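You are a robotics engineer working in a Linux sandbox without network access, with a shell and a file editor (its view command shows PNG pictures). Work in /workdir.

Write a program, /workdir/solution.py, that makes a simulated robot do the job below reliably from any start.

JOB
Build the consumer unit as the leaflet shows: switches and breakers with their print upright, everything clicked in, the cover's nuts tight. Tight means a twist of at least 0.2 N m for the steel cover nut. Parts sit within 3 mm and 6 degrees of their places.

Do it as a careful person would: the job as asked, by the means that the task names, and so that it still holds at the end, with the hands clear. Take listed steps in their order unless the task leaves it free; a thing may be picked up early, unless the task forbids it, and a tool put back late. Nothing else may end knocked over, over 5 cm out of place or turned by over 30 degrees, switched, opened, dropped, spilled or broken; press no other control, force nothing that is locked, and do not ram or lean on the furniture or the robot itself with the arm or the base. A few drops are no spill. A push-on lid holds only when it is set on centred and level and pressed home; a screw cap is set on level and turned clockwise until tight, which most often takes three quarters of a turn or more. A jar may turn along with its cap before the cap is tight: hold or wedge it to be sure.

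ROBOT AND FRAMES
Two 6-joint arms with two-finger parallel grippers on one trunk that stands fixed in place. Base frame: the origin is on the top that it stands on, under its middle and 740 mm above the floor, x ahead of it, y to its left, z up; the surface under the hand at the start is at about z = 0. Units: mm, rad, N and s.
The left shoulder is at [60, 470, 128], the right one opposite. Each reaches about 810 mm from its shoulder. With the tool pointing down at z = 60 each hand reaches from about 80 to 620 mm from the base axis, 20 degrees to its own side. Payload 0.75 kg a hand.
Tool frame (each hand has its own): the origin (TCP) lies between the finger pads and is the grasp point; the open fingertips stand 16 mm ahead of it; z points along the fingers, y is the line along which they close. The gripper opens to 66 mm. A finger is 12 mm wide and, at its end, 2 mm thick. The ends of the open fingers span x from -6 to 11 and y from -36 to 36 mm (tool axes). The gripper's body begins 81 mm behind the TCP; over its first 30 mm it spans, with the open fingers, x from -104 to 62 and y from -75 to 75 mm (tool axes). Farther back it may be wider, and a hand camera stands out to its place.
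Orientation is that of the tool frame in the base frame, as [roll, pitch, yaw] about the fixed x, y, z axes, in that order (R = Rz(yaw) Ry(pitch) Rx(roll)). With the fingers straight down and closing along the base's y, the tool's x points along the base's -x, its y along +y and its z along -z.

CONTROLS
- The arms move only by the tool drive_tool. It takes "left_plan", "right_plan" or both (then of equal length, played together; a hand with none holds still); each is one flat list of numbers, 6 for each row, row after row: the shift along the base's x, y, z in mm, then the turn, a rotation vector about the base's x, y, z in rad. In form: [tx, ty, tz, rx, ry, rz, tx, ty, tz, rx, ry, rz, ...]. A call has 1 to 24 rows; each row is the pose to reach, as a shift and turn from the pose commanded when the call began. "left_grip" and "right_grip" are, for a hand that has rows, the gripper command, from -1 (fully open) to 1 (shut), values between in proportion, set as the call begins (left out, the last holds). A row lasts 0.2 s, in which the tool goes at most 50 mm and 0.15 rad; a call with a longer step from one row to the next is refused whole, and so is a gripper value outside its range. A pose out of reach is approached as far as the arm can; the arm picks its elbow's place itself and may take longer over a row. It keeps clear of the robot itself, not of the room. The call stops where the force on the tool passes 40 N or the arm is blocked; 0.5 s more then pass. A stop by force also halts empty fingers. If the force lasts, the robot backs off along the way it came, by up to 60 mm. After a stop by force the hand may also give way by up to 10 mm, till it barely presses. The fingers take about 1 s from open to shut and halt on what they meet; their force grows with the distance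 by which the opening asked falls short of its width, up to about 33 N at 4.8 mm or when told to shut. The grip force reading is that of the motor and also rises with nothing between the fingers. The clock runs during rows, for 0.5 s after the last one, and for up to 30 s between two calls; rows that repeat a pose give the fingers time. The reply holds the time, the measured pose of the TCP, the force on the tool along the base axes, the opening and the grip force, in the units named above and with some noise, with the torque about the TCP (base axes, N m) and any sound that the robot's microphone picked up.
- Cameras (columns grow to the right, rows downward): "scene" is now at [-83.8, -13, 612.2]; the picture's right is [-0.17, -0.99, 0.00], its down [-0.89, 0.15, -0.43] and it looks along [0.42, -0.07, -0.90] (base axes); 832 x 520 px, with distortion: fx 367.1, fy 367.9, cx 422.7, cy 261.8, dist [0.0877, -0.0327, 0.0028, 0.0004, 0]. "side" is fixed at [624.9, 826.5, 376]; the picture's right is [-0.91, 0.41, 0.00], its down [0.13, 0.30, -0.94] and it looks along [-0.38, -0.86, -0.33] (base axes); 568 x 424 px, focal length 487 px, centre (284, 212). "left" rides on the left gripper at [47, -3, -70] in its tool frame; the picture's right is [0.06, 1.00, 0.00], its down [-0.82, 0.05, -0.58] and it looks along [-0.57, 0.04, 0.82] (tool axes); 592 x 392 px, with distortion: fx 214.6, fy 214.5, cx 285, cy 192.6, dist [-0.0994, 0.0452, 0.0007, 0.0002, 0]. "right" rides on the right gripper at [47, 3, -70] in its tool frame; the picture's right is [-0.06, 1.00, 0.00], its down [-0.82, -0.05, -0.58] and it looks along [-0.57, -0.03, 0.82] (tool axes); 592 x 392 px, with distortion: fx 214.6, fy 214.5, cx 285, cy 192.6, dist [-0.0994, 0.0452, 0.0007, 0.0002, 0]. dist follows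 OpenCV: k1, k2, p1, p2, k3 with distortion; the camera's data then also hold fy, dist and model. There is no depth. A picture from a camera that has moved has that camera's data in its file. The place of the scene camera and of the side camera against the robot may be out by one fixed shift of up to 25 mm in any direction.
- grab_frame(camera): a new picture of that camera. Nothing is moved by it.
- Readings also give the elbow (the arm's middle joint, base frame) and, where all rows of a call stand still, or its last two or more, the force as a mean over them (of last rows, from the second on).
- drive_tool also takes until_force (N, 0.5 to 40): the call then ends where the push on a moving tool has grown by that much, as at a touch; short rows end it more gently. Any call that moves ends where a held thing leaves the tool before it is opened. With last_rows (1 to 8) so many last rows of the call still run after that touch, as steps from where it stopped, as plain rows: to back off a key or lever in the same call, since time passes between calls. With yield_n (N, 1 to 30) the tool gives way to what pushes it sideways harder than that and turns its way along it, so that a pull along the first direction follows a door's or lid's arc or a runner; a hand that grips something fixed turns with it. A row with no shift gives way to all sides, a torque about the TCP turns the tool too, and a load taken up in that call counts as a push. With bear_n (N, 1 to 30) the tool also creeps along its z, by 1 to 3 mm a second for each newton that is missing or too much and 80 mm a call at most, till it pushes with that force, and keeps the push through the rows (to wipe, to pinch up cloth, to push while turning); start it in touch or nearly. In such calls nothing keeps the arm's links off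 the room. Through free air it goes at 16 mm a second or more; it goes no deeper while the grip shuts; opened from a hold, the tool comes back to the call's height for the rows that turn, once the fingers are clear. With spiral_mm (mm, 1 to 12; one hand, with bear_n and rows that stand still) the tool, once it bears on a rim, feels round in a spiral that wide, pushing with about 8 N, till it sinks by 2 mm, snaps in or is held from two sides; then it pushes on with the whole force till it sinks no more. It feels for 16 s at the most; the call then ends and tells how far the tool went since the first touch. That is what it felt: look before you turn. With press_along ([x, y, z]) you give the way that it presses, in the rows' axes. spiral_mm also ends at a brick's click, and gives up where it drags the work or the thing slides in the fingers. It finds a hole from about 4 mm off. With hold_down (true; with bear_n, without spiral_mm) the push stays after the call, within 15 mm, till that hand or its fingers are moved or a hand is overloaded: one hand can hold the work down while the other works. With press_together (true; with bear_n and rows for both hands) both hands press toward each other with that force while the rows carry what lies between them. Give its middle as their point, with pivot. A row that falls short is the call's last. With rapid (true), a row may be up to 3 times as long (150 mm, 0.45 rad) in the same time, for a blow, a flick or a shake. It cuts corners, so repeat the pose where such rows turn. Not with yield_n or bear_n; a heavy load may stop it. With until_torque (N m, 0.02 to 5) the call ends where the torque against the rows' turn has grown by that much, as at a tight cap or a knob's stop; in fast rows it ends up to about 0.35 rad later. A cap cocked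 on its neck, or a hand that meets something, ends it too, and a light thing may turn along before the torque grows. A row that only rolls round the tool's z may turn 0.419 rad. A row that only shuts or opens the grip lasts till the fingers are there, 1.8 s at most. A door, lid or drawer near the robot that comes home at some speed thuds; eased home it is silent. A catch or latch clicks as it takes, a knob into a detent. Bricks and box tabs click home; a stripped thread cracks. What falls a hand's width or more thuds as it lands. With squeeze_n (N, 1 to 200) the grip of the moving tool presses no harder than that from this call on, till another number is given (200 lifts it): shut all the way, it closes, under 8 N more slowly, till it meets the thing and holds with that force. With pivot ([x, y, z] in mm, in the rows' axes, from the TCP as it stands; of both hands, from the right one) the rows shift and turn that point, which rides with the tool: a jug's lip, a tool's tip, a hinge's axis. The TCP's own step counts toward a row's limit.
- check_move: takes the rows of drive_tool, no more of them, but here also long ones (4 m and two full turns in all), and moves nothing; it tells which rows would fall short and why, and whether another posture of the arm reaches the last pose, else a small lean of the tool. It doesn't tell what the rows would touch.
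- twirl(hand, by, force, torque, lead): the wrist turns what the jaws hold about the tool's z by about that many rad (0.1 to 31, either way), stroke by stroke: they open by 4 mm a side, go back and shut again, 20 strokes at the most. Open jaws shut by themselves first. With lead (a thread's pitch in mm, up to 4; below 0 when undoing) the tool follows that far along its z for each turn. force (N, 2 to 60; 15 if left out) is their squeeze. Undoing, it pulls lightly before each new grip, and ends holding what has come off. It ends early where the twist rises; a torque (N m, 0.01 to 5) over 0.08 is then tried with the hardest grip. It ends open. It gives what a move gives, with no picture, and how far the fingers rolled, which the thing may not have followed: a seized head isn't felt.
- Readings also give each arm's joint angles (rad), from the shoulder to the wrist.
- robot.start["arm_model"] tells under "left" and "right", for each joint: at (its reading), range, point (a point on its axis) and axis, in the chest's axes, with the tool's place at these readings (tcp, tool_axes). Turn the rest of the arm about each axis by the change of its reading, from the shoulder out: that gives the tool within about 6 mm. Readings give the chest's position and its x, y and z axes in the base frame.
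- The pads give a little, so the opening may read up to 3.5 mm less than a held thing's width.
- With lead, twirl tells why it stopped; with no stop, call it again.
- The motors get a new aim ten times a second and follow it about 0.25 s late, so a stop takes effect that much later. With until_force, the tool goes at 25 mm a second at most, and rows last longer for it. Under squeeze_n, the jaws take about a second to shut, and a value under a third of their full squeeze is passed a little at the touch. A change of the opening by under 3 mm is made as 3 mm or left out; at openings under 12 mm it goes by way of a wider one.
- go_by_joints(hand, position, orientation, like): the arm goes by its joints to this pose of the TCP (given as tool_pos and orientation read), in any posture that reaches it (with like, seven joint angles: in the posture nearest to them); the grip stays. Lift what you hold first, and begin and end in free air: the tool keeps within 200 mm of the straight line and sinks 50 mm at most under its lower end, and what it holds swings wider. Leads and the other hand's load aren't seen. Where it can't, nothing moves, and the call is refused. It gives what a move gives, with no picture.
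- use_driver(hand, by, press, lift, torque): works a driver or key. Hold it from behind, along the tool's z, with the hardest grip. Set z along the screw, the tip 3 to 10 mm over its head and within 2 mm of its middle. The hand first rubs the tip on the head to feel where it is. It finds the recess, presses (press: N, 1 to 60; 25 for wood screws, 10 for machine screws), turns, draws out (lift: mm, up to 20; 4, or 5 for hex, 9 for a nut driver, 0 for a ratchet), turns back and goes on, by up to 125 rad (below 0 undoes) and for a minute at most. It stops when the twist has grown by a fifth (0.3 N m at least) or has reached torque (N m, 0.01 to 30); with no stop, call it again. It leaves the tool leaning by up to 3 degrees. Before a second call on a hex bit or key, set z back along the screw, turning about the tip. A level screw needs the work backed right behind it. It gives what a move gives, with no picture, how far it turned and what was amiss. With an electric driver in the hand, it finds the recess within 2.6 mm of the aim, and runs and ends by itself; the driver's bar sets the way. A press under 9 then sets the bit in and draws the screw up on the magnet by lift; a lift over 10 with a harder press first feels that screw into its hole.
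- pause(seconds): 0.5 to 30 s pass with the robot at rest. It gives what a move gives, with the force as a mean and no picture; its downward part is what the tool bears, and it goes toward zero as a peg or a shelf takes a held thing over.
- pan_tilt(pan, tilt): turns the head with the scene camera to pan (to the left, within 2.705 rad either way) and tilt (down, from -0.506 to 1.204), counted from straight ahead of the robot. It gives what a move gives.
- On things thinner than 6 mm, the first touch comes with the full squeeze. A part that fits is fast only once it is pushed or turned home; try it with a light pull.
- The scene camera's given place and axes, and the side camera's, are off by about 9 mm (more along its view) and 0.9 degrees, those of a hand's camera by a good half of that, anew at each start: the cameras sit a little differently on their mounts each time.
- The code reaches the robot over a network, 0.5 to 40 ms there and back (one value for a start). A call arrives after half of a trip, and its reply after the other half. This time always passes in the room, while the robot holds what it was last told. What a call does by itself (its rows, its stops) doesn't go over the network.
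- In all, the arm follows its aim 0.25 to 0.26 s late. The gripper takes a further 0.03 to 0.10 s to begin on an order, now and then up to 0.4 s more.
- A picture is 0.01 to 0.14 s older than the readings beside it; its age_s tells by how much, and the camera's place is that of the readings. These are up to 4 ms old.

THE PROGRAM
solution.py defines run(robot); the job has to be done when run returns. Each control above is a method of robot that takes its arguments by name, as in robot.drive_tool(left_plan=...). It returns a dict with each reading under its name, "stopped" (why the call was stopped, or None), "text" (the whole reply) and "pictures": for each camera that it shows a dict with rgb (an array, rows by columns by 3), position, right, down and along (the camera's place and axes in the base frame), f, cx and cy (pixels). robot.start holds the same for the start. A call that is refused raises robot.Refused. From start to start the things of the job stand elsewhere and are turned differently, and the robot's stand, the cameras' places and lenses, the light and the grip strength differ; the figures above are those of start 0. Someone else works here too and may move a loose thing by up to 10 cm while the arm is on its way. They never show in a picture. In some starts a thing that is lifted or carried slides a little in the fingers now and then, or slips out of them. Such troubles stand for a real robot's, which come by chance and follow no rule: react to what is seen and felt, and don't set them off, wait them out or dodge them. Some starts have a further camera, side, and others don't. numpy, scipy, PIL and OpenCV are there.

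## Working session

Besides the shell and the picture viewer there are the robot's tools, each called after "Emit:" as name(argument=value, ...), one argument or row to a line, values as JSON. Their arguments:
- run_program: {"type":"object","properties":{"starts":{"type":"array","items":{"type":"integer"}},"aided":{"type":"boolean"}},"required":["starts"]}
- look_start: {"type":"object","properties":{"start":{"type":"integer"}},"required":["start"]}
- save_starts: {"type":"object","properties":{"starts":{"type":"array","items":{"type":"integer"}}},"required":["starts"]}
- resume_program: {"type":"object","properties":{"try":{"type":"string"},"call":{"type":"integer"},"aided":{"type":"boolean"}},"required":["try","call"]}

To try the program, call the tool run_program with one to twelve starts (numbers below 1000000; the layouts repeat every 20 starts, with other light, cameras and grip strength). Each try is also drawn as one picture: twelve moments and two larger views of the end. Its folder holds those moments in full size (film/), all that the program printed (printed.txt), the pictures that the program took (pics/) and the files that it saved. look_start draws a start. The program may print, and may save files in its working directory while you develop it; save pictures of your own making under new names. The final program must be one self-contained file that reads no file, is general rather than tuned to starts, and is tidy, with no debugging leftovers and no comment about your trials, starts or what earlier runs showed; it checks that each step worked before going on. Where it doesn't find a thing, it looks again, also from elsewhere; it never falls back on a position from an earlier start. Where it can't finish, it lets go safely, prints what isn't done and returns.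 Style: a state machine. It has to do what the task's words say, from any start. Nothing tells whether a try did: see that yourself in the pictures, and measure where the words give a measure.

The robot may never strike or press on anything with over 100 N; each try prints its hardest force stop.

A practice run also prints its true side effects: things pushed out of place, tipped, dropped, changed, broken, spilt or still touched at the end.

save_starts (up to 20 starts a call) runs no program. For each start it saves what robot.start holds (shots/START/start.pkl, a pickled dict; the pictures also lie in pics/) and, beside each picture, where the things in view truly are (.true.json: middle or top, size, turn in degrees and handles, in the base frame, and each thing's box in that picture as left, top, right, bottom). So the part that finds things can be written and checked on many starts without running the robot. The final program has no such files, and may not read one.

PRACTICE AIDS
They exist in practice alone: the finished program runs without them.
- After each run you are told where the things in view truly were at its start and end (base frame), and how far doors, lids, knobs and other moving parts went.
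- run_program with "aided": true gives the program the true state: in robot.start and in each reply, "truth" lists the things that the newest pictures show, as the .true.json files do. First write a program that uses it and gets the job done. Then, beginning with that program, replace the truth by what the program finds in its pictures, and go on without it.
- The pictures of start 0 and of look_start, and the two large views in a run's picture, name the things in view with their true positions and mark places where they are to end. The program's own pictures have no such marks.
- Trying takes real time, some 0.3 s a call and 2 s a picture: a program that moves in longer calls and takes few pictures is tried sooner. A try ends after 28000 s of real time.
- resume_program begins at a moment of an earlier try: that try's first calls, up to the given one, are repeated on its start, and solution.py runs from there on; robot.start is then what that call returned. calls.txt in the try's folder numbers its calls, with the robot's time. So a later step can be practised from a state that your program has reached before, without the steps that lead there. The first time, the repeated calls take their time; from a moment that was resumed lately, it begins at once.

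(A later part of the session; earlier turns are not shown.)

```bash
cd /workdir; cat src/f_view.py
```

```text
# ---------------------------------------------------------------- looking

TABLE = np.array([(30, -540), (670, 540)])
FEET = [(np.zeros(2), 68), *((shoulder[:2], 120) for shoulder in SHOULDERS.values())]
NUDGE = spread((5, 5, 0), (0, 0, 3))


def on_table(points):
    """Whether points lie over the table, and off the feet of the camera's post and of the arms."""
    flat = points[..., :2]
    off_feet = np.all([norm(flat - foot, axis=-1) > radius for foot, radius in FEET], 0)
    return ((flat > TABLE[0]) & (flat < TABLE[1])).all(-1) & off_feet


class Camera(Frame):
    def __init__(self, belief, name, local, doubt, parent=None):
        super().__init__(belief, local, doubt, parent)
        self.name, self.gains = name, np.ones(3)

    def balance(self, colours):
        """Sets the gains so that the bright, nearly grey ones among these colours come out grey."""
        for width in (0.22, 0.1):
            red, blue, bright = tints(colours)
            pale = (np.hypot(red, blue) < width) & (bright > 110) & (bright < 235)
            if pale.sum() > 20:
                grey = colours[pale & (bright > 0.7 * np.percentile(bright[pale], 90))]
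                change = np.median(grey[:, 1:2] / grey, axis=0)
                self.gains, colours = self.gains * change, colours * change


class Scene:
    """The things that are known, the ground under them, and the steps that are left."""

    def __init__(self):
        self.belief, self.steps = Belief(), list(STEPS)
        self.bench, self.base, self.parts, self.built = None, None, [], []

    @property
    def things(self):
        return [self.base] * bool(self.base) + self.parts

    def missing(self, kind):
        """How many more parts of a kind the steps call for than are known and not in doubt."""
        return sum(step[0] is kind for step in self.steps) - sum(part.kind is kind and part.misses < 2 for part in self.parts)

    def build_in(self, part):
        """Ticks a step off, and makes its part one with the base."""
        part.put(self.steps.pop(0)[1], spread(1, 1), self.base)
        self.parts.remove(part)
        self.built.append(part)
        self.base.kind = unit_of(self.built)

    def reopen(self, part):
        """Makes a built-in part one of its own again, and its step the next."""
        self.steps.insert(0, (part.kind, part.local))
        self.built.remove(part)
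        self.parts.append(part)
        self.base.kind = unit_of(self.built)

    def ground(self, points, margin=0):
        points = np.asarray(points, float)[..., :2]
        if not self.bench:
            return np.zeros(points.shape[:-1])
        local = (points - self.bench.pose[:2, 3]) @ self.bench.pose[:2, :2]
        return MAT_TOP * ((local > BENCH.shape.low[:2] - margin) & (local < BENCH.shape.high[:2] + margin)).all(-1)

    def over_base(self, kind, T):
        """Whether a part at a pose reaches in over the base's rim."""
        if not kind.entry:
            return False
        local = apply(inverse(self.base.pose) @ T, kind.beads)
        return (np.abs(local[:, :2]) < BASE.shape.high[:2] - 6).all(1).any()

    def taken(self, kind, T):
        """Whether a part at a pose would be where one of its family is built in."""
        middle = apply(T, kind.shape.middle)
        return any(kind in FAMILY[part.kind] and norm(part.middle - middle) < 11 for part in self.built)

    def laid(self, kind, R, middle, shift, turn):
        """Where a thing comes to rest over a point, and the doubt about that, which is more on the mat's edge."""
        T = kind.resting(R, middle, 0)
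        hull = apply(T, kind.shape.hull)
        feet = hull[hull[:, 2] < MAT_TOP - 1]
        under = self.ground(feet + 4 * unit(feet - feet.mean(0)))
        if np.ptp(under) == 0:
            tilt = min(0.4, 17 / kind.shape.radius)
            return shifted(T, UP * under[0]), spread((shift, shift, 0.35), (tilt, tilt, turn))
        tilt = min(12, 450 / np.ptp(feet[:, :2], axis=0).min())
        return shifted(T, UP * (under.mean() + self.ground(middle)) / 2), spread((shift, shift, 4), (tilt, tilt, turn))

    def blindness(self, part, eye):
        """How poor the view of a part is from a place: hidden, untelling, or the same as an earlier one."""
        points = apply(part.pose, part.kind.shape.face[:20]) - eye
        others = [(thing.kind.shape, shifted(thing.pose, -eye)) for thing in self.things if thing is not part]
        hidden = (cast(others, unit(points))[0] < norm(points, axis=1)).mean()
        return 4 * hidden + 8 * part.untold(eye) + 2 * sum(norm(eye - vantage) < 70 for vantage in part.vantages)

    def settle(self, part):
        """Corrects the belief by the fact that a loose part touches the ground and doesn't sink into it."""
        if not part.kind.entry or part.parent or self.over_base(part.kind, part.pose):
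            return
        for _ in range(3):
            points = apply(part.pose, part.kind.beads)
            least, most = (points[:, 2] - self.ground(points, margin) for margin in (2.5, -2.5))
            gaps = least if least.min() > 0 else most
            if least.min() > 1.5 or most.min() < -1:
                self.belief.update(part.slopes(points[gaps.argmin()])[2:3], np.eye(1), -gaps.min(keepdims=True))


class Sighting:
    """A kind of part, fitted to a picture from a guess at its pose, and how well it suits the picture.

    If its kind is in doubt, its twins are tried too, and a nut has to show its hole. rank is its merit
    against the same part the other way round, for which a nut's hub, if it should show, counts most.
    """

    def __init__(self, view, kind, guess, doubt, others, in_doubt=False, tries=1):
        eye, picture, fits = view.camera.pose, view.picture, []
        into = lever(np.zeros(3), eye[:3, :3].T)
        for seed in range(tries):
            fits.append(Fit(picture, kind.shape, inverse(eye) @ guess, into @ doubt @ into.T + spread(0.2, 0.1), others, seed))
            if fits[-1].match > 0.88 or not fits[-1].searched:
                break
        fit = max(fits, key=lambda fit: fit.match)
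        if in_doubt and kind in TWINS:
            kind = max(TWINS[kind], key=lambda twin: Surface(picture, twin.shape, fit.pose, others, 66.1).evidence)
        self.kind, self.fit, self.pose = kind, fit, eye @ fit.pose
        self.surface = Surface(picture, kind.shape, fit.pose, others)
        if in_doubt and kind is NUT:
            fit.match *= min(1.0, self.ring(0, 4) / 0.8)
        spare = fit.match - (0.8 if kind is NUT else 0.7)
        self.good = spare > 0 and self.surface.match + min(spare, 0.1) > 0.6 and fit.support > 10 \
            and not view.scene.taken(kind, self.pose)
        self.merit = self.surface.evidence + 8 * (fit.hits - 0.6) @ (fit.outline.length * fit.outline.weight)
        self.merit *= 0.8 if kind.rare[kind.stance_of(self.pose)] else 1
        if kind.round:
            self.merit *= fit.match ** (5 if kind is NUT else 1) / mottling(picture, kind.shape, fit.pose)
        self.rank = self.merit * (5 * self.ring(6, 8) ** 2 if kind is NUT and inverse(fit.pose)[2, 3] < 0 else 1)

    def ring(self, inner, outer):
        """The share of a round part's edges between two radii that show."""
        radii = norm(self.fit.outline.points[:, :2], axis=1)
        hits = self.fit.hits[(radii > inner) & (radii < outer)]
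        return hits.sum() / (len(hits) + 0.12)


class Guesses:
    """A kind's stances over spots on the ground, scored by how much of the free picture they explain."""

    def __init__(self, view, kind, spots, pitch, free, rare):
        shape, picture = kind.shape, view.picture
        self.picture, self.kind, self.into = picture, kind, inverse(view.camera.pose)
        turned = (self.into[:3, :3] @ kind.stances).transpose(1, 0, 2)
        paint, edges = shape.face_paint[:80], np.flatnonzero(shape.sharp & ~shape.drawn)
        self.area = np.float32(shape.face_area * np.bincount(shape.face_paint)[paint] / np.bincount(paint)[paint])
        materials, layer = np.unique(paint, return_inverse=True)
        self.worth = np.array([picture.evidence(material) for material in materials])
        self.layer = np.int32(layer * len(free))
        self.face, self.normal = (np.float32(turned @ v[:80].T) for v in (shape.face - shape.middle, shape.face_normal))
        edges = edges[np.argsort(shape.edge_lot[edges])[:110]]
        self.edge, self.run, self.left, self.right = (np.float32(turned @ v[edges].T) for v in (
            shape.edge - shape.middle, unit(shape.run), shape.left, shape.right))

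        spots = np.column_stack([spots, view.scene.ground(spots)])
        around = spots + np.vstack([np.eye(3)[:2], -np.eye(3)[:2], [0, 0, 0]])[:, None] * shape.radius / 3
        around = apply(self.into, around + UP * kind.heights.mean())
        at = picture.index(*picture.pixel(*around.T))
        likely = ((self.worth[np.bincount(layer).argmax(), at] > 0.3) & free[at]).any(1)
        distance = np.median(norm(around[:, likely], axis=2)) if likely.any() else 1000
        self.edges = picture.edges(int(np.clip(0.8 * pitch * picture.f / distance, 2, 12)))
        stances = np.flatnonzero(rare | ~kind.rare)
        self.stance = np.tile(stances, likely.sum())
        self.middle = np.repeat(spots[likely], len(stances), 0) + kind.heights[self.stance, None] * UP
        self.score = np.zeros(len(self.stance))
        for count, least in ((16, 0.1), (48, 0.3)):
            self.keep(self.by_colour(np.arange(len(self.score)), free, count)[1] > least)
        self.rescore(np.arange(len(self.score)), free)

    def keep(self, which):
        self.stance, self.middle, self.score = self.stance[which], self.middle[which], self.score[which]

    def batches(self, rows):
        """The guesses, some at a time: their stances, their middles and the directions from these to the camera."""
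        for i in range(0, len(rows), 500):
            middle = np.float32(apply(self.into, self.middle[rows[i:i + 500]]))
            yield slice(i, i + 500), self.stance[rows[i:i + 500]], middle.T[..., None], -unit(middle).T[..., None]

    def by_colour(self, rows, free, count=80):
        """The evidence of the faces, and that for each square mm of them."""
        score, whole = np.zeros((2, len(rows)))
        for part, stance, middle, sight in self.batches(rows):
            area = np.maximum((self.normal[:, stance, :count] * sight).sum(0), 0) * self.area[:count]
            at = self.picture.index(*self.picture.pixel(*(middle + self.face[:, stance, :count])))
            score[part] = (area * free.take(at) * self.worth.take(self.layer[:count] + at)).sum(1)
            whole[part] = area.sum(1)
        return score, score / (whole + 1)

    def by_edges(self, rows, free):
        """The share of the edges that show."""
        share = np.zeros(len(rows))
        for part, stance, middle, sight in self.batches(rows):
            left, right = ((normal[:, stance] * sight).sum(0) > 0 for normal in (self.left, self.right))
            points, run = middle + self.edge[:, stance], self.run[:, stance]
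            u, v = run[:2] - points[:2] * (run[2] / np.maximum(points[2], 1))
            at, length = self.picture.index(*self.picture.pixel(*points)), np.sqrt(u * u + v * v + 1e-6)
            weight = ((left != right) + np.float32(0.3) * (left & right)) * length
            hits = (self.edges[0].take(at) * (v * v - u * u) - self.edges[1].take(at) * 2 * u * v) / length ** 2
            share[part] = (np.where(free.take(at), np.maximum(hits, 0), 0.25) * weight).sum(1) / (weight.sum(1) + 1e-6)
        return share

    def rescore(self, rows, free):
        colour, density = self.by_colour(rows, free)
        self.score[rows] = 0
        rows, colour = rows[density > 0.3], colour[density > 0.3]
        self.score[rows] = colour * np.maximum(self.by_edges(rows, free) - 0.15, 0) ** 1.5
        self.keep(self.score > 0)

    def take(self, place, reach):
        """Takes the guesses near a place out, and yields the best of those that differ."""
        near = norm(self.middle[:, :2] - place[:2], axis=1) < reach
        rows, chosen = np.flatnonzero(near), []
        for row in rows[np.argsort(-self.score[rows])][:150]:
            R, middle = self.kind.stances[self.stance[row]], self.middle[row]
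            if all(norm(middle - at) > 0.7 * reach or self.kind.turn_between(R, other) > 0.45 for other, at in chosen):
                chosen.append((R, middle))
                yield self.score[row] * 0.93 ** len(chosen), self.kind, R, middle
        self.keep(~near)


class View:
    """One picture, and what it tells about the scene. robot lists the shapes of the arms with their poses."""

    def __init__(self, scene, camera, shot, robot):
        self.scene, self.camera, self.shot = scene, camera, shot
        self.picture = Picture(shot, camera.gains)
        self.robot = [(shape, inverse(camera.pose) @ T) for shape, T in robot]

    def placed(self, without=None):
        into = inverse(self.camera.pose)
        return self.robot + [(thing.kind.shape, into @ thing.pose) for thing in self.scene.things if thing is not without]

    def slopes(self, frame, point):
        return (frame.slopes(point) if frame else 0) - self.camera.slopes(point)

    def doubt(self, frame, point):
        slopes = self.slopes(frame, point)
        return slopes @ self.scene.belief.covariance @ slopes.T

    def sight(self, thing, slack=np.zeros((6, 6)), in_doubt=False):
        into = lever(np.zeros(3), thing.parent.pose[:3, :3]) if thing.parent else np.eye(6)
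        doubt = self.doubt(thing, thing.pose[:3, 3]) + into @ slack @ into.T
        return Sighting(self, thing.kind, thing.pose, doubt, self.placed(thing), in_doubt, 3)

    def take(self, thing, fit):
        """Lets a fit of a thing correct the belief."""
        eye, distance = self.camera.pose, norm(fit.pose[:3, 3])
        floor = spread(0.1 + 0.0006 * distance, 0.1 + 5 / fit.shape.radius)
        floor[:3, :3] += np.outer(fit.pose[:3, 3], fit.pose[:3, 3]) * (0.002 + 0.1 / fit.shape.radius) ** 2
        softer = np.linalg.inv(np.eye(6) + fit.information @ floor)
        pull = fit.pull + fit.information @ difference(fit.pose, inverse(eye) @ thing.pose)
        slopes = lever(np.zeros(3), eye[:3, :3].T) @ self.slopes(thing, thing.pose[:3, 3])
        self.scene.belief.update(slopes, softer @ fit.information, softer @ pull)

    def track(self, thing, slack=None):
        """Corrects the belief by a thing where it is expected, or shifted within a slack; tells whether it showed."""
        sighting = self.sight(thing)
        if slack is not None and not (sighting.good and sighting.fit.match > 0.85):
            wider = self.sight(thing, slack)
            if wider.good and (not sighting.good or wider.fit.match > sighting.fit.match + 0.04):
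                sighting = wider
                thing.loosen(slack)
        if sighting.good:
            self.take(thing, sighting.fit)
            self.scene.settle(thing)
        return sighting.good

    def best_way_round(self, sighting, thing):
        """A sighting of a thing, or a better one with the thing turned end for end."""
        rivals = [Sighting(self, sighting.kind, sighting.pose @ flip, spread(2.5, 3), self.placed(thing), True, 2)
                  for flip in sighting.kind.flips]
        return max([sighting, *rivals], key=lambda rival: (rival.good, rival.rank))

    def on_ground(self, pixels):
        """Where the rays through pixels meet the table; far off for those that don't."""
        rays, eye = self.picture.rays(pixels) @ self.camera.pose[:3, :3].T, self.camera.pose[:3, 3]
        return eye[:2] + rays[..., :2] * eye[2] / np.maximum(-rays[..., 2:], 1e-3)

    def over_table(self):
        """Every third pixel of those that show the table or what lies on it."""
        pixels = np.mgrid[:self.picture.width:3, :self.picture.height:3].reshape(2, -1).T
        return pixels[on_table(self.on_ground(pixels)) & self.picture.usable(pixels)]

    def find_bench(self):
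        picture, pixels = self.picture, self.over_table()
        blue = picture.suits([MATERIAL['mat']])[MATERIAL['mat']].reshape(picture.valid.shape) > 0.5
        pixels = pixels[cv2.erode(blue.astype(np.uint8), np.ones((5, 5))).take(picture.index(*pixels.T)) > 0]
        if len(pixels) < 200:
            return None
        middle, size, angle = cv2.minAreaRect(np.float32(self.on_ground(pixels)))
        R = rot_z((radians(angle) + pi / 2 * (size[0] < size[1])) % pi - pi)
        guess = pose(R, np.array([*middle, MAT_TOP]) - R[:, 1] * BENCH.shape.middle[1])
        sighting = Sighting(self, BENCH, guess, spread((15, 15, 1), (0.1, 0.1, 2)) + self.doubt(None, guess[:3, 3]), [])
        return sighting if sighting.fit.match > 0.55 else None

    def free(self, without):
        """The pixels that neither the robot nor a known thing covers."""
        placed = self.placed(without) + [(BENCH.shape, inverse(self.camera.pose) @ self.scene.bench.pose)]
        solids = [apply(T, corners) for shape, T in placed for corners, material in shape.solids
                  if material not in ('mat', 'wood')]
        return (self.picture.valid & ~self.picture.covered(solids, 1)).ravel()

    def find(self, kinds, centre, radius, without=None, rare=False, patience=4):
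        """Yields the best sighting at each place near a point where something unexplained looks like these kinds."""
        scene, size = self.scene, kinds[0].shape.radius
        pitch, reach = max(4.0, size / 11), 8 + 0.3 * size
        spots = np.mgrid[-radius:radius:pitch, -radius:radius:pitch].reshape(2, -1).T
        spots = spots[(norm(spots, axis=1) <= radius) & on_table(spots + centre[:2])] + centre[:2]
        free = self.free(without)
        lists = [Guesses(self, kind, spots, pitch, free, rare) for kind in kinds]
        while patience and any(len(guesses.score) for guesses in lists):
            first = max(lists, key=lambda guesses: guesses.score.max(initial=0))
            place = first.middle[first.score.argmax()]
            tries = sorted((guess for guesses in lists for guess in guesses.take(place, reach)), key=lambda t: -t[0])
            sightings, others = [], self.placed(without)
            for score, kind, R, middle in tries[:8]:
                if score > 0.3 * tries[0][0]:
                    guess, doubt = scene.laid(kind, R, middle, pitch, 8)
                    doubt += self.doubt(scene.bench, guess[:3, 3])
                    sightings.append(Sighting(self, kind, guess, doubt, others, in_doubt=True))
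            best = max(sightings, key=lambda sighting: sighting.merit)
            if not best.good:
                patience -= 1
                continue
            yield best
            free = self.free(without)
            for guesses in lists:
                guesses.rescore(np.flatnonzero(norm(guesses.middle - place, axis=1) < 170), free)

    def adopt(self, sighting, thing=None):
        """Makes a sighting a new loose thing, or the new state of a known one, and returns that."""
        scene, kind = self.scene, sighting.kind
        up = sighting.pose[:3, :3] @ kind.stances[kind.stance_of(sighting.pose), 2]
        local, doubt = scene.laid(kind, rot_between(up, UP) @ sighting.pose[:3, :3],
                                  apply(sighting.pose, kind.shape.middle), 50, 20)
        askew = max(0.0, math.acos(min(up[2], 1)) - radians(3))
        doubt += spread((0, 0, askew * kind.shape.radius), math.degrees(askew))
        if scene.over_base(kind, sighting.pose):
            local, doubt = sighting.pose, spread(10, 10)
        thing = thing or Thing(scene.belief, kind, local, doubt)
        thing.kind = kind
        thing.put(local, doubt)
        self.take(thing, sighting.fit)
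        scene.settle(thing)
        return thing

    def find_again(self, thing, radius):
        """Looks afresh at what lies near a thing's place, and tells whether it is there."""
        kinds = FAMILY.get(thing.kind, [thing.kind])
        sightings = [self.sight(thing, in_doubt=True),
                     *itertools.islice(self.find(kinds, thing.middle, radius, thing, True, 2), 1)]
        best = self.best_way_round(max(sightings, key=lambda sighting: (sighting.good, sighting.merit)), thing)
        return best.good and bool(self.adopt(best, thing))

    def surface(self, thing):
        return Surface(self.picture, thing.kind.shape, inverse(self.camera.pose) @ thing.pose, self.placed(thing))

    def follow_up(self, thing):
        """Tracks a loose thing whose place is in plain view; looks round for it if it has gone, and at last forgets it."""
        if self.surface(thing).share > 0.5:
            thing.misses = 0 if self.track(thing, NUDGE) or self.find_again(thing, 130) else thing.misses + 1
            if thing.misses > 2 and thing in self.scene.parts:
                self.scene.parts.remove(thing)

    def take_stock(self, centre, radius, rare):
        """Adopts the missing parts that show near a point."""
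        for family in FAMILIES:
            found = self.find(family, centre, radius, rare=rare)
            while max(map(self.scene.missing, family)) > 0 and (sighting := next(found, None)):
                self.scene.parts.append(self.adopt(sighting))
```

```bash
cd /workdir; cat src/d_vision.py src/e_belief.py
```

```text
# ---------------------------------------------------------------- fitting models to pictures

def camera_pose(shot):
    axes = np.column_stack([shot['right'], shot['down'], shot['along']])
    return pose(Rotation.from_matrix(axes).as_matrix(), shot['position'])


class Picture:
    """A picture freed of its lens distortion and colour cast."""

    lens_maps = {}

    def __init__(self, shot, gains=(1, 1, 1)):
        self.height, self.width = shot['rgb'].shape[:2]
        self.f, self.centre = float(shot['f']), np.float32([shot['cx'], shot['cy']])
        lens = (self.f, shot.get('fy', self.f), *self.centre, *shot.get('dist', [0] * 5))
        if lens not in self.lens_maps:
            f, fy, cx, cy = lens[:4]
            u, v = cv2.initUndistortRectifyMap(
                np.array([[f, 0, cx], [0, fy, cy], [0, 0, 1]]), np.array(lens[4:], float), None,
                np.array([[f, 0, cx], [0, f, cy], [0, 0, 1]]), (self.width, self.height), cv2.CV_32FC1)
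            valid = (u > 2) & (v > 2) & (u < self.width - 3) & (v < self.height - 3)
            self.lens_maps[lens] = u, v, np.pad(valid[3:-3, 3:-3], 3)
        u, v, self.valid = self.lens_maps[lens]
        flat = cv2.remap(shot['rgb'].astype(np.float32), u, v, cv2.INTER_CUBIC, borderMode=cv2.BORDER_REPLICATE)
        self.rgb = np.maximum(cv2.GaussianBlur(flat, (0, 0), 0.6), 0) * np.float32(gains)
        self.maps = {}

    def covered(self, solids, margin):
        """The pixels that convex solids, given by their corners in the camera's frame, cover."""
        mask = np.zeros(self.valid.shape, np.uint8)
        for corners in solids:
            ahead, behind = corners[corners[:, 2] >= 5], corners[corners[:, 2] < 5]
            if len(ahead):
                cuts = ahead[:, None] + (behind - ahead[:, None]) * (5 - ahead[:, None, 2:]) / (behind - ahead[:, None])[..., 2:]
                pixels = np.round(self.project(np.vstack([ahead, *cuts])) * 4).astype(np.int32)
                cv2.fillConvexPoly(mask, cv2.convexHull(pixels), 1, cv2.LINE_8, 2)
        return cv2.dilate(mask, np.ones((2 * margin + 1,) * 2, np.uint8)).astype(bool)

    def blank_out(self, mask):
        self.valid = self.valid & ~mask

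    def index(self, u, v):
        """Where pixels lie in the flattened picture; those outside it fall on its border."""
        return np.clip(v + 0.5, 0, self.height - 1).astype(np.int32) * self.width \
            + np.clip(u + 0.5, 0, self.width - 1).astype(np.int32)

    def usable(self, pixels):
        return self.valid.take(self.index(pixels[..., 0], pixels[..., 1]))

    def suits(self, materials):
        """How well each pixel suits each material: a row a material, filled for those named."""
        if 'tint' not in self.maps:
            self.maps['tint'] = tints(self.rgb.reshape(-1, 3))
            self.maps['suits'] = np.zeros((len(LOOKS) + 1, self.width * self.height), np.float16)
        for material in set(np.unique(materials)) - {NOTHING} - set(self.maps):
            self.maps['suits'][material], self.maps[material] = likeness(self.maps['tint'], material), True
        return self.maps['suits']

    def evidence(self, material):
        """How much each pixel speaks for a material."""
        if ('evidence', material) not in self.maps:
            self.maps['evidence', material] = evidence(tints(self.rgb.reshape(-1, 3)), material).astype(np.float16)
        return self.maps['evidence', material]

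    def edges(self, scale):
        """Edge strength by doubled direction, smeared over about that many pixels."""
        if 'tensor' not in self.maps:
            du, dv = (cv2.Sobel(self.rgb, -1, *d, scale=1 / 8) for d in ((1, 0), (0, 1)))
            uu, vv, uv = (du * du).sum(2), (dv * dv).sum(2), (du * dv).sum(2)
            self.maps['tensor'] = np.dstack([uu - vv, 2 * uv]) / (uu + vv + 9 ** 2)[..., None]
        if ('edges', scale) not in self.maps:
            smeared = cv2.GaussianBlur(self.maps['tensor'] * self.valid[..., None], (0, 0), scale * 0.7)
            smeared *= 1 + 0.4 * scale
            self.maps['edges', scale] = (smeared / np.maximum(1, norm(smeared, axis=2))[..., None]).reshape(-1, 2).T.copy()
        return self.maps['edges', scale]

    def pixel(self, x, y, z):
        scale = self.f / np.maximum(z, 1e-3)
        return x * scale + self.centre[0], y * scale + self.centre[1]

    def project(self, points):
        return np.stack(self.pixel(*np.moveaxis(points, -1, 0)), -1)

    def rays(self, pixels):
        flat = (np.asarray(pixels, float) - self.centre) / self.f
        return unit(np.concatenate([flat, np.ones_like(flat[..., :1])], -1))

    def shows(self, points):
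        return (points[..., 2] > 15) & self.usable(self.project(points))

    def colours(self, pixels):
        pixels = np.asarray(pixels, np.float32)
        if not len(pixels):
            return np.zeros((*pixels.shape[:-1], 3))
        grid = pixels.reshape(len(pixels), -1, 2)
        found = cv2.remap(self.rgb, grid, None, cv2.INTER_LINEAR, borderMode=cv2.BORDER_REPLICATE)
        return found.reshape(*pixels.shape[:-1], 3)


def tints(rgb):
    logs = np.log(rgb + 15)
    return logs[..., 0] - logs[..., 1], logs[..., 2] - logs[..., 1], np.maximum(
        np.maximum(rgb[..., 0], rgb[..., 1]), rgb[..., 2])


def likeness(tint, material):
    """How well colours suit a material, from 0 to 1."""
    red, blue, bright = tint
    want_red, want_blue, stray, dimmest, brightest, _ = np.moveaxis(LOOKS[material], -1, 0)
    off = ((red - want_red) ** 2 + (blue - want_blue) ** 2) / (2.2 * stray) ** 2
    off = off + (np.maximum(np.maximum(dimmest - bright, bright - brightest), 0) / 20) ** 2
    return 1 / (1 + off ** 2)


def allowance(tint, material):
    """Like likeness, but it allows for glare and shade, which fade a colour, and for light thrown back by the wood."""
    red, blue, bright = tint
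    want_red, want_blue, stray, dimmest, brightest, _ = np.moveaxis(LOOKS[material], -1, 0)
    faintest = np.clip(np.minimum((245 - bright) / 90, bright / 80), 0, 1)
    strength = np.clip((red * want_red + blue * want_blue) / (want_red ** 2 + want_blue ** 2 + 1e-6), faintest, 1)
    red, blue = red - strength * want_red, blue - strength * want_blue
    warmth = np.clip(0.55 * red - 0.83 * blue, 0, np.clip((150 - bright) / 400, 0, 0.17))
    off = ((red - 0.55 * warmth) ** 2 + (blue + 0.83 * warmth) ** 2) / (2.2 * stray + 0.1) ** 2
    off = off + (np.maximum(np.maximum(0.5 * dimmest - bright, bright - 1.4 * brightest), 0) / 20) ** 2
    return np.maximum(likeness(tint, material), 0.65 / (1 + off ** 2))


def evidence(tint, material):
    """How much colours speak for a material and against the bare ground; below zero if they don't."""
    own, bare = likeness(tint, material), np.maximum(likeness(tint, MATERIAL['mat']), likeness(tint, MATERIAL['wood']))
    return LOOKS[material, 5] * own * (1 - bare) - (1 - own) * (0.7 + bare)


class Outline:
    """The points of a shape's edges that a camera should see, and what lies on either side."""

    def __init__(self, picture, shape, T, others, spacing=3.0, most=450):
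        eye = -T[:3, :3].T @ T[:3, 3]
        sight = eye - shape.edge
        left, right = (shape.left * sight).sum(1) > 0, (shape.right * sight).sum(1) > 0
        which = np.flatnonzero((left != right) | (left & shape.sharp))
        points = apply(T, shape.edge[which])
        step = picture.project(points + shape.run[which] @ T[:3, :3].T) - picture.project(points)
        share = norm(step, axis=1) * picture.shows(points) / spacing
        chance = np.zeros(len(sight))
        chance[which] = np.minimum(1, share * min(1, 2.5 * most / (np.minimum(share, 1).sum() + 1)))
        keep = shape.edge_lot[which] < chance[which]
        which, points = which[keep], points[keep]
        normal = unit(step[keep])[:, ::-1] * (1, -1)
        placed = [(shape, T), *others]
        keep = cast(placed, unit(points))[0] > norm(points, axis=1) - 0.4
        which, points, normal = which[keep], points[keep], normal[keep]
        pixels = picture.project(points)
        rays = picture.rays([pixels + a * normal for a in (-0.7, 0.7, -2.3, 2.3)])
        depth, paint, facing = cast(placed, rays.reshape(-1, 3))
        depth, facing = np.minimum(depth, 1e4).reshape(4, -1)[:2], facing.reshape(4, -1, 3)[:2]
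        paint, farther = paint.reshape(2, 2, -1)
        distance = norm(points, axis=1)
        beyond = (depth - distance) / (2 + 5 * distance / picture.f)
        adjoining = np.abs(((rays[:2] * depth[..., None] - points) * facing).sum(2)) < 0.1
        free, hidden = (beyond > 1).any(0), ((beyond < -1) & ~adjoining).any(0)
        keep = ((paint[0] != paint[1]) | free | ((facing[0] * facing[1]).sum(1) < 0.85) | shape.drawn[which]) \
            & ~hidden & ~(free & (paint == MATERIAL['mirror']).any(0))
        self.which, self.points = which[keep], shape.edge[which[keep]]
        self.pixels, self.normal, self.paint = pixels[keep], normal[keep], farther[:, keep]
        self.length = norm(np.cross(shape.run[self.which], unit(sight[self.which])), axis=1) / chance[self.which]
        self.drawn = shape.drawn[self.which]
        self.weight = (np.where((paint[0] != paint[1]) | shape.drawn[which], 1.0, 0.3)
                       * np.where((paint == farther).all(0), 1.0, 0.35))[keep]

    def __len__(self):
        return len(self.points)

    def profile(self, picture, reach):
        """How much it looks like the expected edge at each whole step across it, and the gradient."""
        steps = np.arange(-reach - 3, reach + 4)
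        across = self.pixels[:, None] + steps[:, None] * self.normal[:, None]
        aside = self.normal[:, None, ::-1] * (1, -1)
        colours = (picture.colours(across - aside) + picture.colours(across) + picture.colours(across + aside)) / 3
        gradient = norm(colours[:, 4:-2] - colours[:, 2:-4], axis=2) / 2
        darker = ((colours[:, 5:-1] + colours[:, 1:-5]) / 2 - colours[:, 3:-3]).mean(2)
        gradient[self.drawn] = np.maximum(darker[self.drawn], 0)
        tint = tints(colours)
        suits = []
        for side, part in ((0, np.s_[:, 1:-5]), (1, np.s_[:, 5:-1])):
            own, other, seen = self.paint[side][:, None], self.paint[1 - side][:, None], [t[part] for t in tint]
            suits.append(0.2 + 0.8 * np.where(own == NOTHING, 1 - 0.6 * likeness(seen, other), allowance(seen, own)))
        return gradient ** 2 / (gradient ** 2 + 7 ** 2) * suits[0] * suits[1] * picture.usable(across[:, 3:-3]), gradient

    def candidates(self, picture, reach, count=3):
        """The likeliest places of each edge point across the edge, and their scores."""
        score, gradient = self.profile(picture, reach + 1)
        before, here, after = gradient[:, :-2], gradient[:, 1:-1], gradient[:, 2:]
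        score = np.where((here >= before) & (here > after), score[:, 1:-1], 0)
        offset = np.arange(-reach, reach + 1) + np.clip(
            (after - before) / (2 * np.maximum(2 * here - before - after, 1e-3)), -0.5, 0.5)
        best = np.argsort(-score, axis=1)[:, :count]
        return np.take_along_axis(offset, best, 1), np.take_along_axis(score, best, 1)

    def slopes(self, picture, T):
        """The points' offsets across their edges at the pose T, and how these change as T is nudged."""
        arm = self.points @ T[:3, :3].T
        points = arm + T[:3, 3]
        flat = points[:, :2] / points[:, 2:]
        by_shift = np.column_stack([self.normal, -(self.normal * flat).sum(1)]) * (picture.f / points[:, 2:])
        offset = ((flat * picture.f + picture.centre - self.pixels) * self.normal).sum(1)
        return offset, np.hstack([by_shift, np.cross(arm, by_shift)])


def search(picture, shape, guess, covariance, others, seed):
    """The pose, among those that the covariance allows, whose outline lies best on the picture's edges."""
    outline = Outline(picture, shape, guess, others, 4.0, 70)
    if len(outline) < 8:
        return guess
    slopes = outline.slopes(picture, guess)[1]
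    doubt = math.sqrt(np.median(((slopes @ covariance) * slopes).sum(1)))
    if doubt < 1.2:
        return guess
    draw, root = np.random.default_rng(seed), np.linalg.cholesky(covariance)
    arm, (nu, nv) = outline.points @ guess[:3, :3].T, np.float32(outline.normal.T)
    by_step = np.concatenate([np.eye(3)[:, None] + 0 * arm, np.cross(np.eye(3)[:, None], arm)]).transpose(2, 0, 1)
    points, by_step = np.float32(arm + guess[:3, 3]).T[:, None], np.float32(root.T @ by_step)
    suits, paint = picture.suits(outline.paint), outline.paint
    layer = np.int32(np.where(paint == NOTHING, paint[::-1], paint) * suits.shape[1])
    floor, gain = np.float32(np.where(paint == NOTHING, 1, 0.3)), np.float32(np.where(paint == NOTHING, -0.42, 0.7))
    worth = outline.weight * ~outline.drawn
    worth *= rarity(slopes, worth, np.linalg.inv(covariance))
    best, jitter = np.zeros((1, 6)), 1.2
    for scale in [s for s in (12, 8, 5, 3, 2) if s < doubt * 0.7] + [1.5, 1.5]:
        tries = np.vstack([best, np.repeat(best, 600 // len(best), 0) + draw.normal(size=(600, 6)) * jitter])
        u, v = picture.pixel(*(points + np.float32(tries) @ by_step))
        at, (along, aslant) = picture.index(u, v), picture.edges(scale)
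        score = np.maximum(along.take(at) * (nu * nu - nv * nv) + aslant.take(at) * (2 * nu * nv), 0)
        for side, way in enumerate(SIDES):
            aside = way * (1 + 0.6 * scale)
            score *= floor[side] + gain[side] * suits.take(layer[side] + picture.index(u + aside * nu, v + aside * nv))
        score = np.where(picture.valid.take(at), score, 0.1) @ worth / worth.sum()
        best = tries[np.argsort(0.002 * (tries ** 2).sum(1) - score)[:30]]
        jitter = min(jitter * 0.55, 0.8 * scale / doubt)
    return nudged(guess, root @ best[0])


class Fit:
    """A shape's pose in a camera's frame, refined from a guess with the given covariance."""

    def __init__(self, picture, shape, guess, covariance, others=(), seed=0):
        self.shape, self.pose = shape, search(picture, shape, guess, covariance, others, seed)
        self.prior, self.searched = np.linalg.inv(covariance), self.pose is not guess
        for reach in (9, 3):
            outline = self.outline = Outline(picture, shape, self.pose, others, most=450 if reach < 5 else 250)
            if len(outline) < 8:
                self.information, self.pull, self.hits = np.zeros((6, 6)), np.zeros(6), np.zeros(len(outline))
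                self.match = self.support = 0.0
                return
            self.places, self.scores = outline.candidates(picture, reach)
            self.slopes, self.back = outline.slopes(picture, self.pose)[1], difference(guess, self.pose)
            self.trust = outline.weight * min(1.0, 60 / outline.weight.sum()) / 0.5 ** 2
            faint = (outline.paint == MATERIAL['black']).all(0)
            self.worth = outline.weight * rarity(self.slopes, self.trust, self.prior) * np.where(faint, 0.4, 1)
            step = self.settle(np.zeros(6), (3, 2, 1.4, 1) if reach > 4 else (1.6, 1.2, 0.9, 0.8))
            while reach > 4:
                best = max([step] + [self.settle(leap, (1.4, 1)) for leap in self.leaps(step)], key=self.merit)
                if self.merit(best) < self.merit(step) + 0.004:
                    break
                step = best
            self.information, pull = self.equations(step, 0.8)
            self.pose, self.pull = nudged(self.pose, step), pull - self.information @ step
            self.hits = self.hitting(step)
            self.support, self.match = float(self.hits @ outline.weight), self.hits @ self.worth / self.worth.sum()

    def hitting(self, steps):
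        miss = self.places - (steps @ self.slopes.T)[..., None]
        return np.minimum(1, (self.scores / (1 + miss ** 2 / 4) ** 2).max(-1) / 0.35)

    def merit(self, steps):
        off = steps - self.back
        return self.hitting(steps) @ self.worth / self.worth.sum() - 0.002 * ((off @ self.prior) * off).sum(-1)

    def equations(self, step, width):
        belief = self.scores * np.exp(-0.5 * ((self.places - (self.slopes @ step)[:, None]) / width) ** 2)
        weight = belief / (belief.sum(1, keepdims=True) + 0.08) * self.trust[:, None]
        return self.slopes.T @ (self.slopes * weight.sum(1)[:, None]), self.slopes.T @ (weight * self.places).sum(1)

    def settle(self, step, widths):
        for width in widths:
            information, pull = self.equations(step, width)
            step = np.linalg.solve(information + self.prior, pull + self.prior @ self.back)
        return step

    def leaps(self, step):
        """The best few steps that put a stray point on an edge and disturb the others least."""
        miss = self.places - (self.slopes @ step)[:, None]
        point, place = np.nonzero((self.scores > 0.15) & (self.hitting(step) < 0.5)[:, None])
        ways = self.slopes[point] @ np.linalg.inv(self.equations(step, 1)[0] + self.prior)
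        give = (ways * self.slopes[point]).sum(1)
        leaps = (step + ways * (miss[point, place] / give)[:, None])[np.argsort(miss[point, place] ** 2 / give)[:80]]
        return leaps[np.argsort(-self.merit(leaps))[:3]]


def rarity(slopes, weight, prior):
    """How much each edge point tells that the others don't, about 1 on average."""
    leverage = ((slopes @ np.linalg.inv(slopes.T @ (slopes * weight[:, None]) + prior)) * slopes).sum(1)
    return np.clip((leverage / leverage.mean()) ** 0.7, 0.4, 3)


class Surface:
    """Points of a shape's faces that a camera should see, each with the area that it stands for."""

    def __init__(self, picture, shape, T, others, lowest=-np.inf):
        facing = (shape.face_normal * unit(-T[:3, :3].T @ T[:3, 3] - shape.face)).sum(1)
        every = np.flatnonzero((facing > 0.1) & (shape.face[:, 2] > lowest))
        which = every[:250]
        paint, points = shape.face_paint[which], apply(T, shape.face[which])
        area = facing[which] * shape.face_area * np.bincount(shape.face_paint[every])[paint] / np.bincount(paint)[paint]
        own = cast([(shape, T)], unit(points))[0] > norm(points, axis=1) - 0.4
        keep = own & picture.shows(points) & (cast(others, unit(points))[0] > norm(points, axis=1) - 0.4)
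        self.paint, self.area = paint[keep], area[keep]
        self.share = self.area.sum() / (area[own].sum() + 1e-9)
        self.colours = picture.colours(picture.project(points))[keep]
        self.match = allowance(tints(self.colours), self.paint) @ self.area / (self.area.sum() + 1e-9)
        self.evidence = evidence(tints(self.colours), self.paint) @ self.area


def mottling(picture, shape, T):
    """The share of the changes in brightness within a shape's outline that its slopes and materials don't explain."""
    corners = picture.project(apply(T, shape.hull))
    low, high = np.clip([corners.min(0) - 1, corners.max(0) + 2], 0, (picture.width, picture.height)).astype(int)
    if (high - low).min() < 8:
        return 1.0
    pixels, window = np.mgrid[low[0]:high[0], low[1]:high[1]].T, np.s_[low[1]:high[1], low[0]:high[0]]
    _, paint, normal = cast([(shape, T)], picture.rays(pixels.reshape(-1, 2)))
    terms = np.column_stack([paint[:, None] == np.unique(shape.paint), normal,
                             normal[:, [0, 0, 1, 0, 1]] * normal[:, [1, 2, 2, 0, 1]]])
    inside = (paint != NOTHING).reshape(pixels.shape[:2]) & picture.valid[window]
    inside = cv2.erode(inside.astype(np.uint8), np.ones((5, 5)), borderValue=0) > 0
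    if inside.sum() < 30:
        return 1.0
    terms = cv2.GaussianBlur(terms.reshape(*inside.shape, -1), (0, 0), 0.9)[inside]
    brightness = picture.rgb[window].mean(2)[inside]
    return (brightness - terms @ np.linalg.lstsq(terms, brightness, rcond=1e-3)[0]).std() / (brightness.std() + 0.1) + 0.01


def find_fingers(picture, opening, guess):
    """The tool's pose in its own camera's frame, from where the fingers show."""
    first = Fit(picture, fingers(opening), guess, spread((5, 5, 9), 0.5))
    return Fit(picture, fingers(opening), pose(guess[:3, :3], first.pose[:3, 3]), spread(1, 0.5))


# ---------------------------------------------------------------- what is believed about the poses

class Belief:
    """A Kalman filter over the errors of everything that is only estimated."""

    def __init__(self):
        self.covariance, self.owners = np.zeros((0, 0)), []

    def enrol(self, owner, size):
        owner.belief, owner.slots = self, slice(len(self.covariance), len(self.covariance) + size)
        self.covariance = np.pad(self.covariance, (0, size))
        self.owners.append(owner)

    def fade(self, owner, kept, added):
        """Keeps a share of an owner's error and adds a new one with the given covariance."""
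        self.covariance[owner.slots] *= kept
        self.covariance[:, owner.slots] *= kept
        self.covariance[owner.slots, owner.slots] += added

    def update(self, slopes, information, pull):
        across = self.covariance @ slopes.T
        gain = across @ np.linalg.inv(np.eye(len(slopes)) + information @ slopes @ across)
        self.covariance -= gain @ information @ across.T
        self.covariance = (self.covariance + self.covariance.T) / 2
        step = gain @ pull
        for owner in self.owners:
            owner.correct(step[owner.slots])


def lever(arm, R=np.eye(3)):
    """Carries a shift and turn, given in the axes R, over to a point at the end of an arm."""
    return np.block([[R, -skew(arm) @ R], [np.zeros((3, 3)), R]])


class Frame:
    """Something with an estimated pose against its parent, or against the robot's base."""

    def __init__(self, belief, local, doubt, parent=None):
        belief.enrol(self, 6)
        self.put(local, doubt, parent)

    def put(self, local, doubt, parent=None):
        self.local, self.parent = local, parent
        self.belief.fade(self, 0, doubt)

    def loosen(self, doubt):
        self.belief.fade(self, 1, doubt)

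    def correct(self, step):
        self.local = nudged(self.local, step)

    @property
    def pose(self):
        return self.parent.pose @ self.local if self.parent else self.local

    def slopes(self, point):
        """How a point that rides on this frame shifts and turns with each of the belief's errors."""
        slopes = self.parent.slopes(point) if self.parent else np.zeros((6, len(self.belief.covariance)))
        slopes[:, self.slots] += lever(point - self.pose[:3, 3], self.parent.pose[:3, :3] if self.parent else np.eye(3))
        return slopes


class Linkage:
    """An arm whose joints truly stand off their readings, by a fixed amount and with their load."""

    def __init__(self, belief, side):
        belief.enrol(self, 12)
        belief.fade(self, 0, np.diag(np.array([12, 8, 12, 45, 30, 40, 0, 1, 2, 15, 15, 0]) / 1000) ** 2)
        self.side, self.errors = side, np.zeros(12)
        self.read(LOWEST)

    def read(self, q):
        self.q, self.loads = q, Posture(self.side, q).loads()
        self.correct(0)

    def correct(self, step):
        self.errors += step
        self.posture = Posture(self.side, self.q + self.offsets(self.loads))
        self.pose = self.posture.tool

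    def offsets(self, loads):
        return self.errors[:6] + self.errors[6:] * loads

    def slopes(self, point):
        slopes, jacobian = np.zeros((6, len(self.belief.covariance))), self.posture.jacobian(point)
        slopes[:, self.slots] = np.hstack([jacobian, jacobian * self.loads])
        return slopes


class Thing(Frame):
    """Something that lies loose, is held by a hand's tool or sits in the base.

    vantages are where it was inspected from; misses counts the looks and grasps in a row that didn't find it.
    """

    def __init__(self, belief, kind, local, doubt):
        super().__init__(belief, local, doubt)
        self.kind, self.vantages, self.misses = kind, [], 0

    @property
    def middle(self):
        return apply(self.pose, self.kind.shape.middle)

    def untold(self, eye):
        """How far a camera at that place is from having a view that tells what the thing is and which way round."""
        facing = unit(eye - self.middle) @ self.pose[:3, 2]
        return max(0.0, 0.55 - (abs(facing) if self.kind is NUT else facing)) * bool(self.kind.flips or self.kind is BLANK)
```

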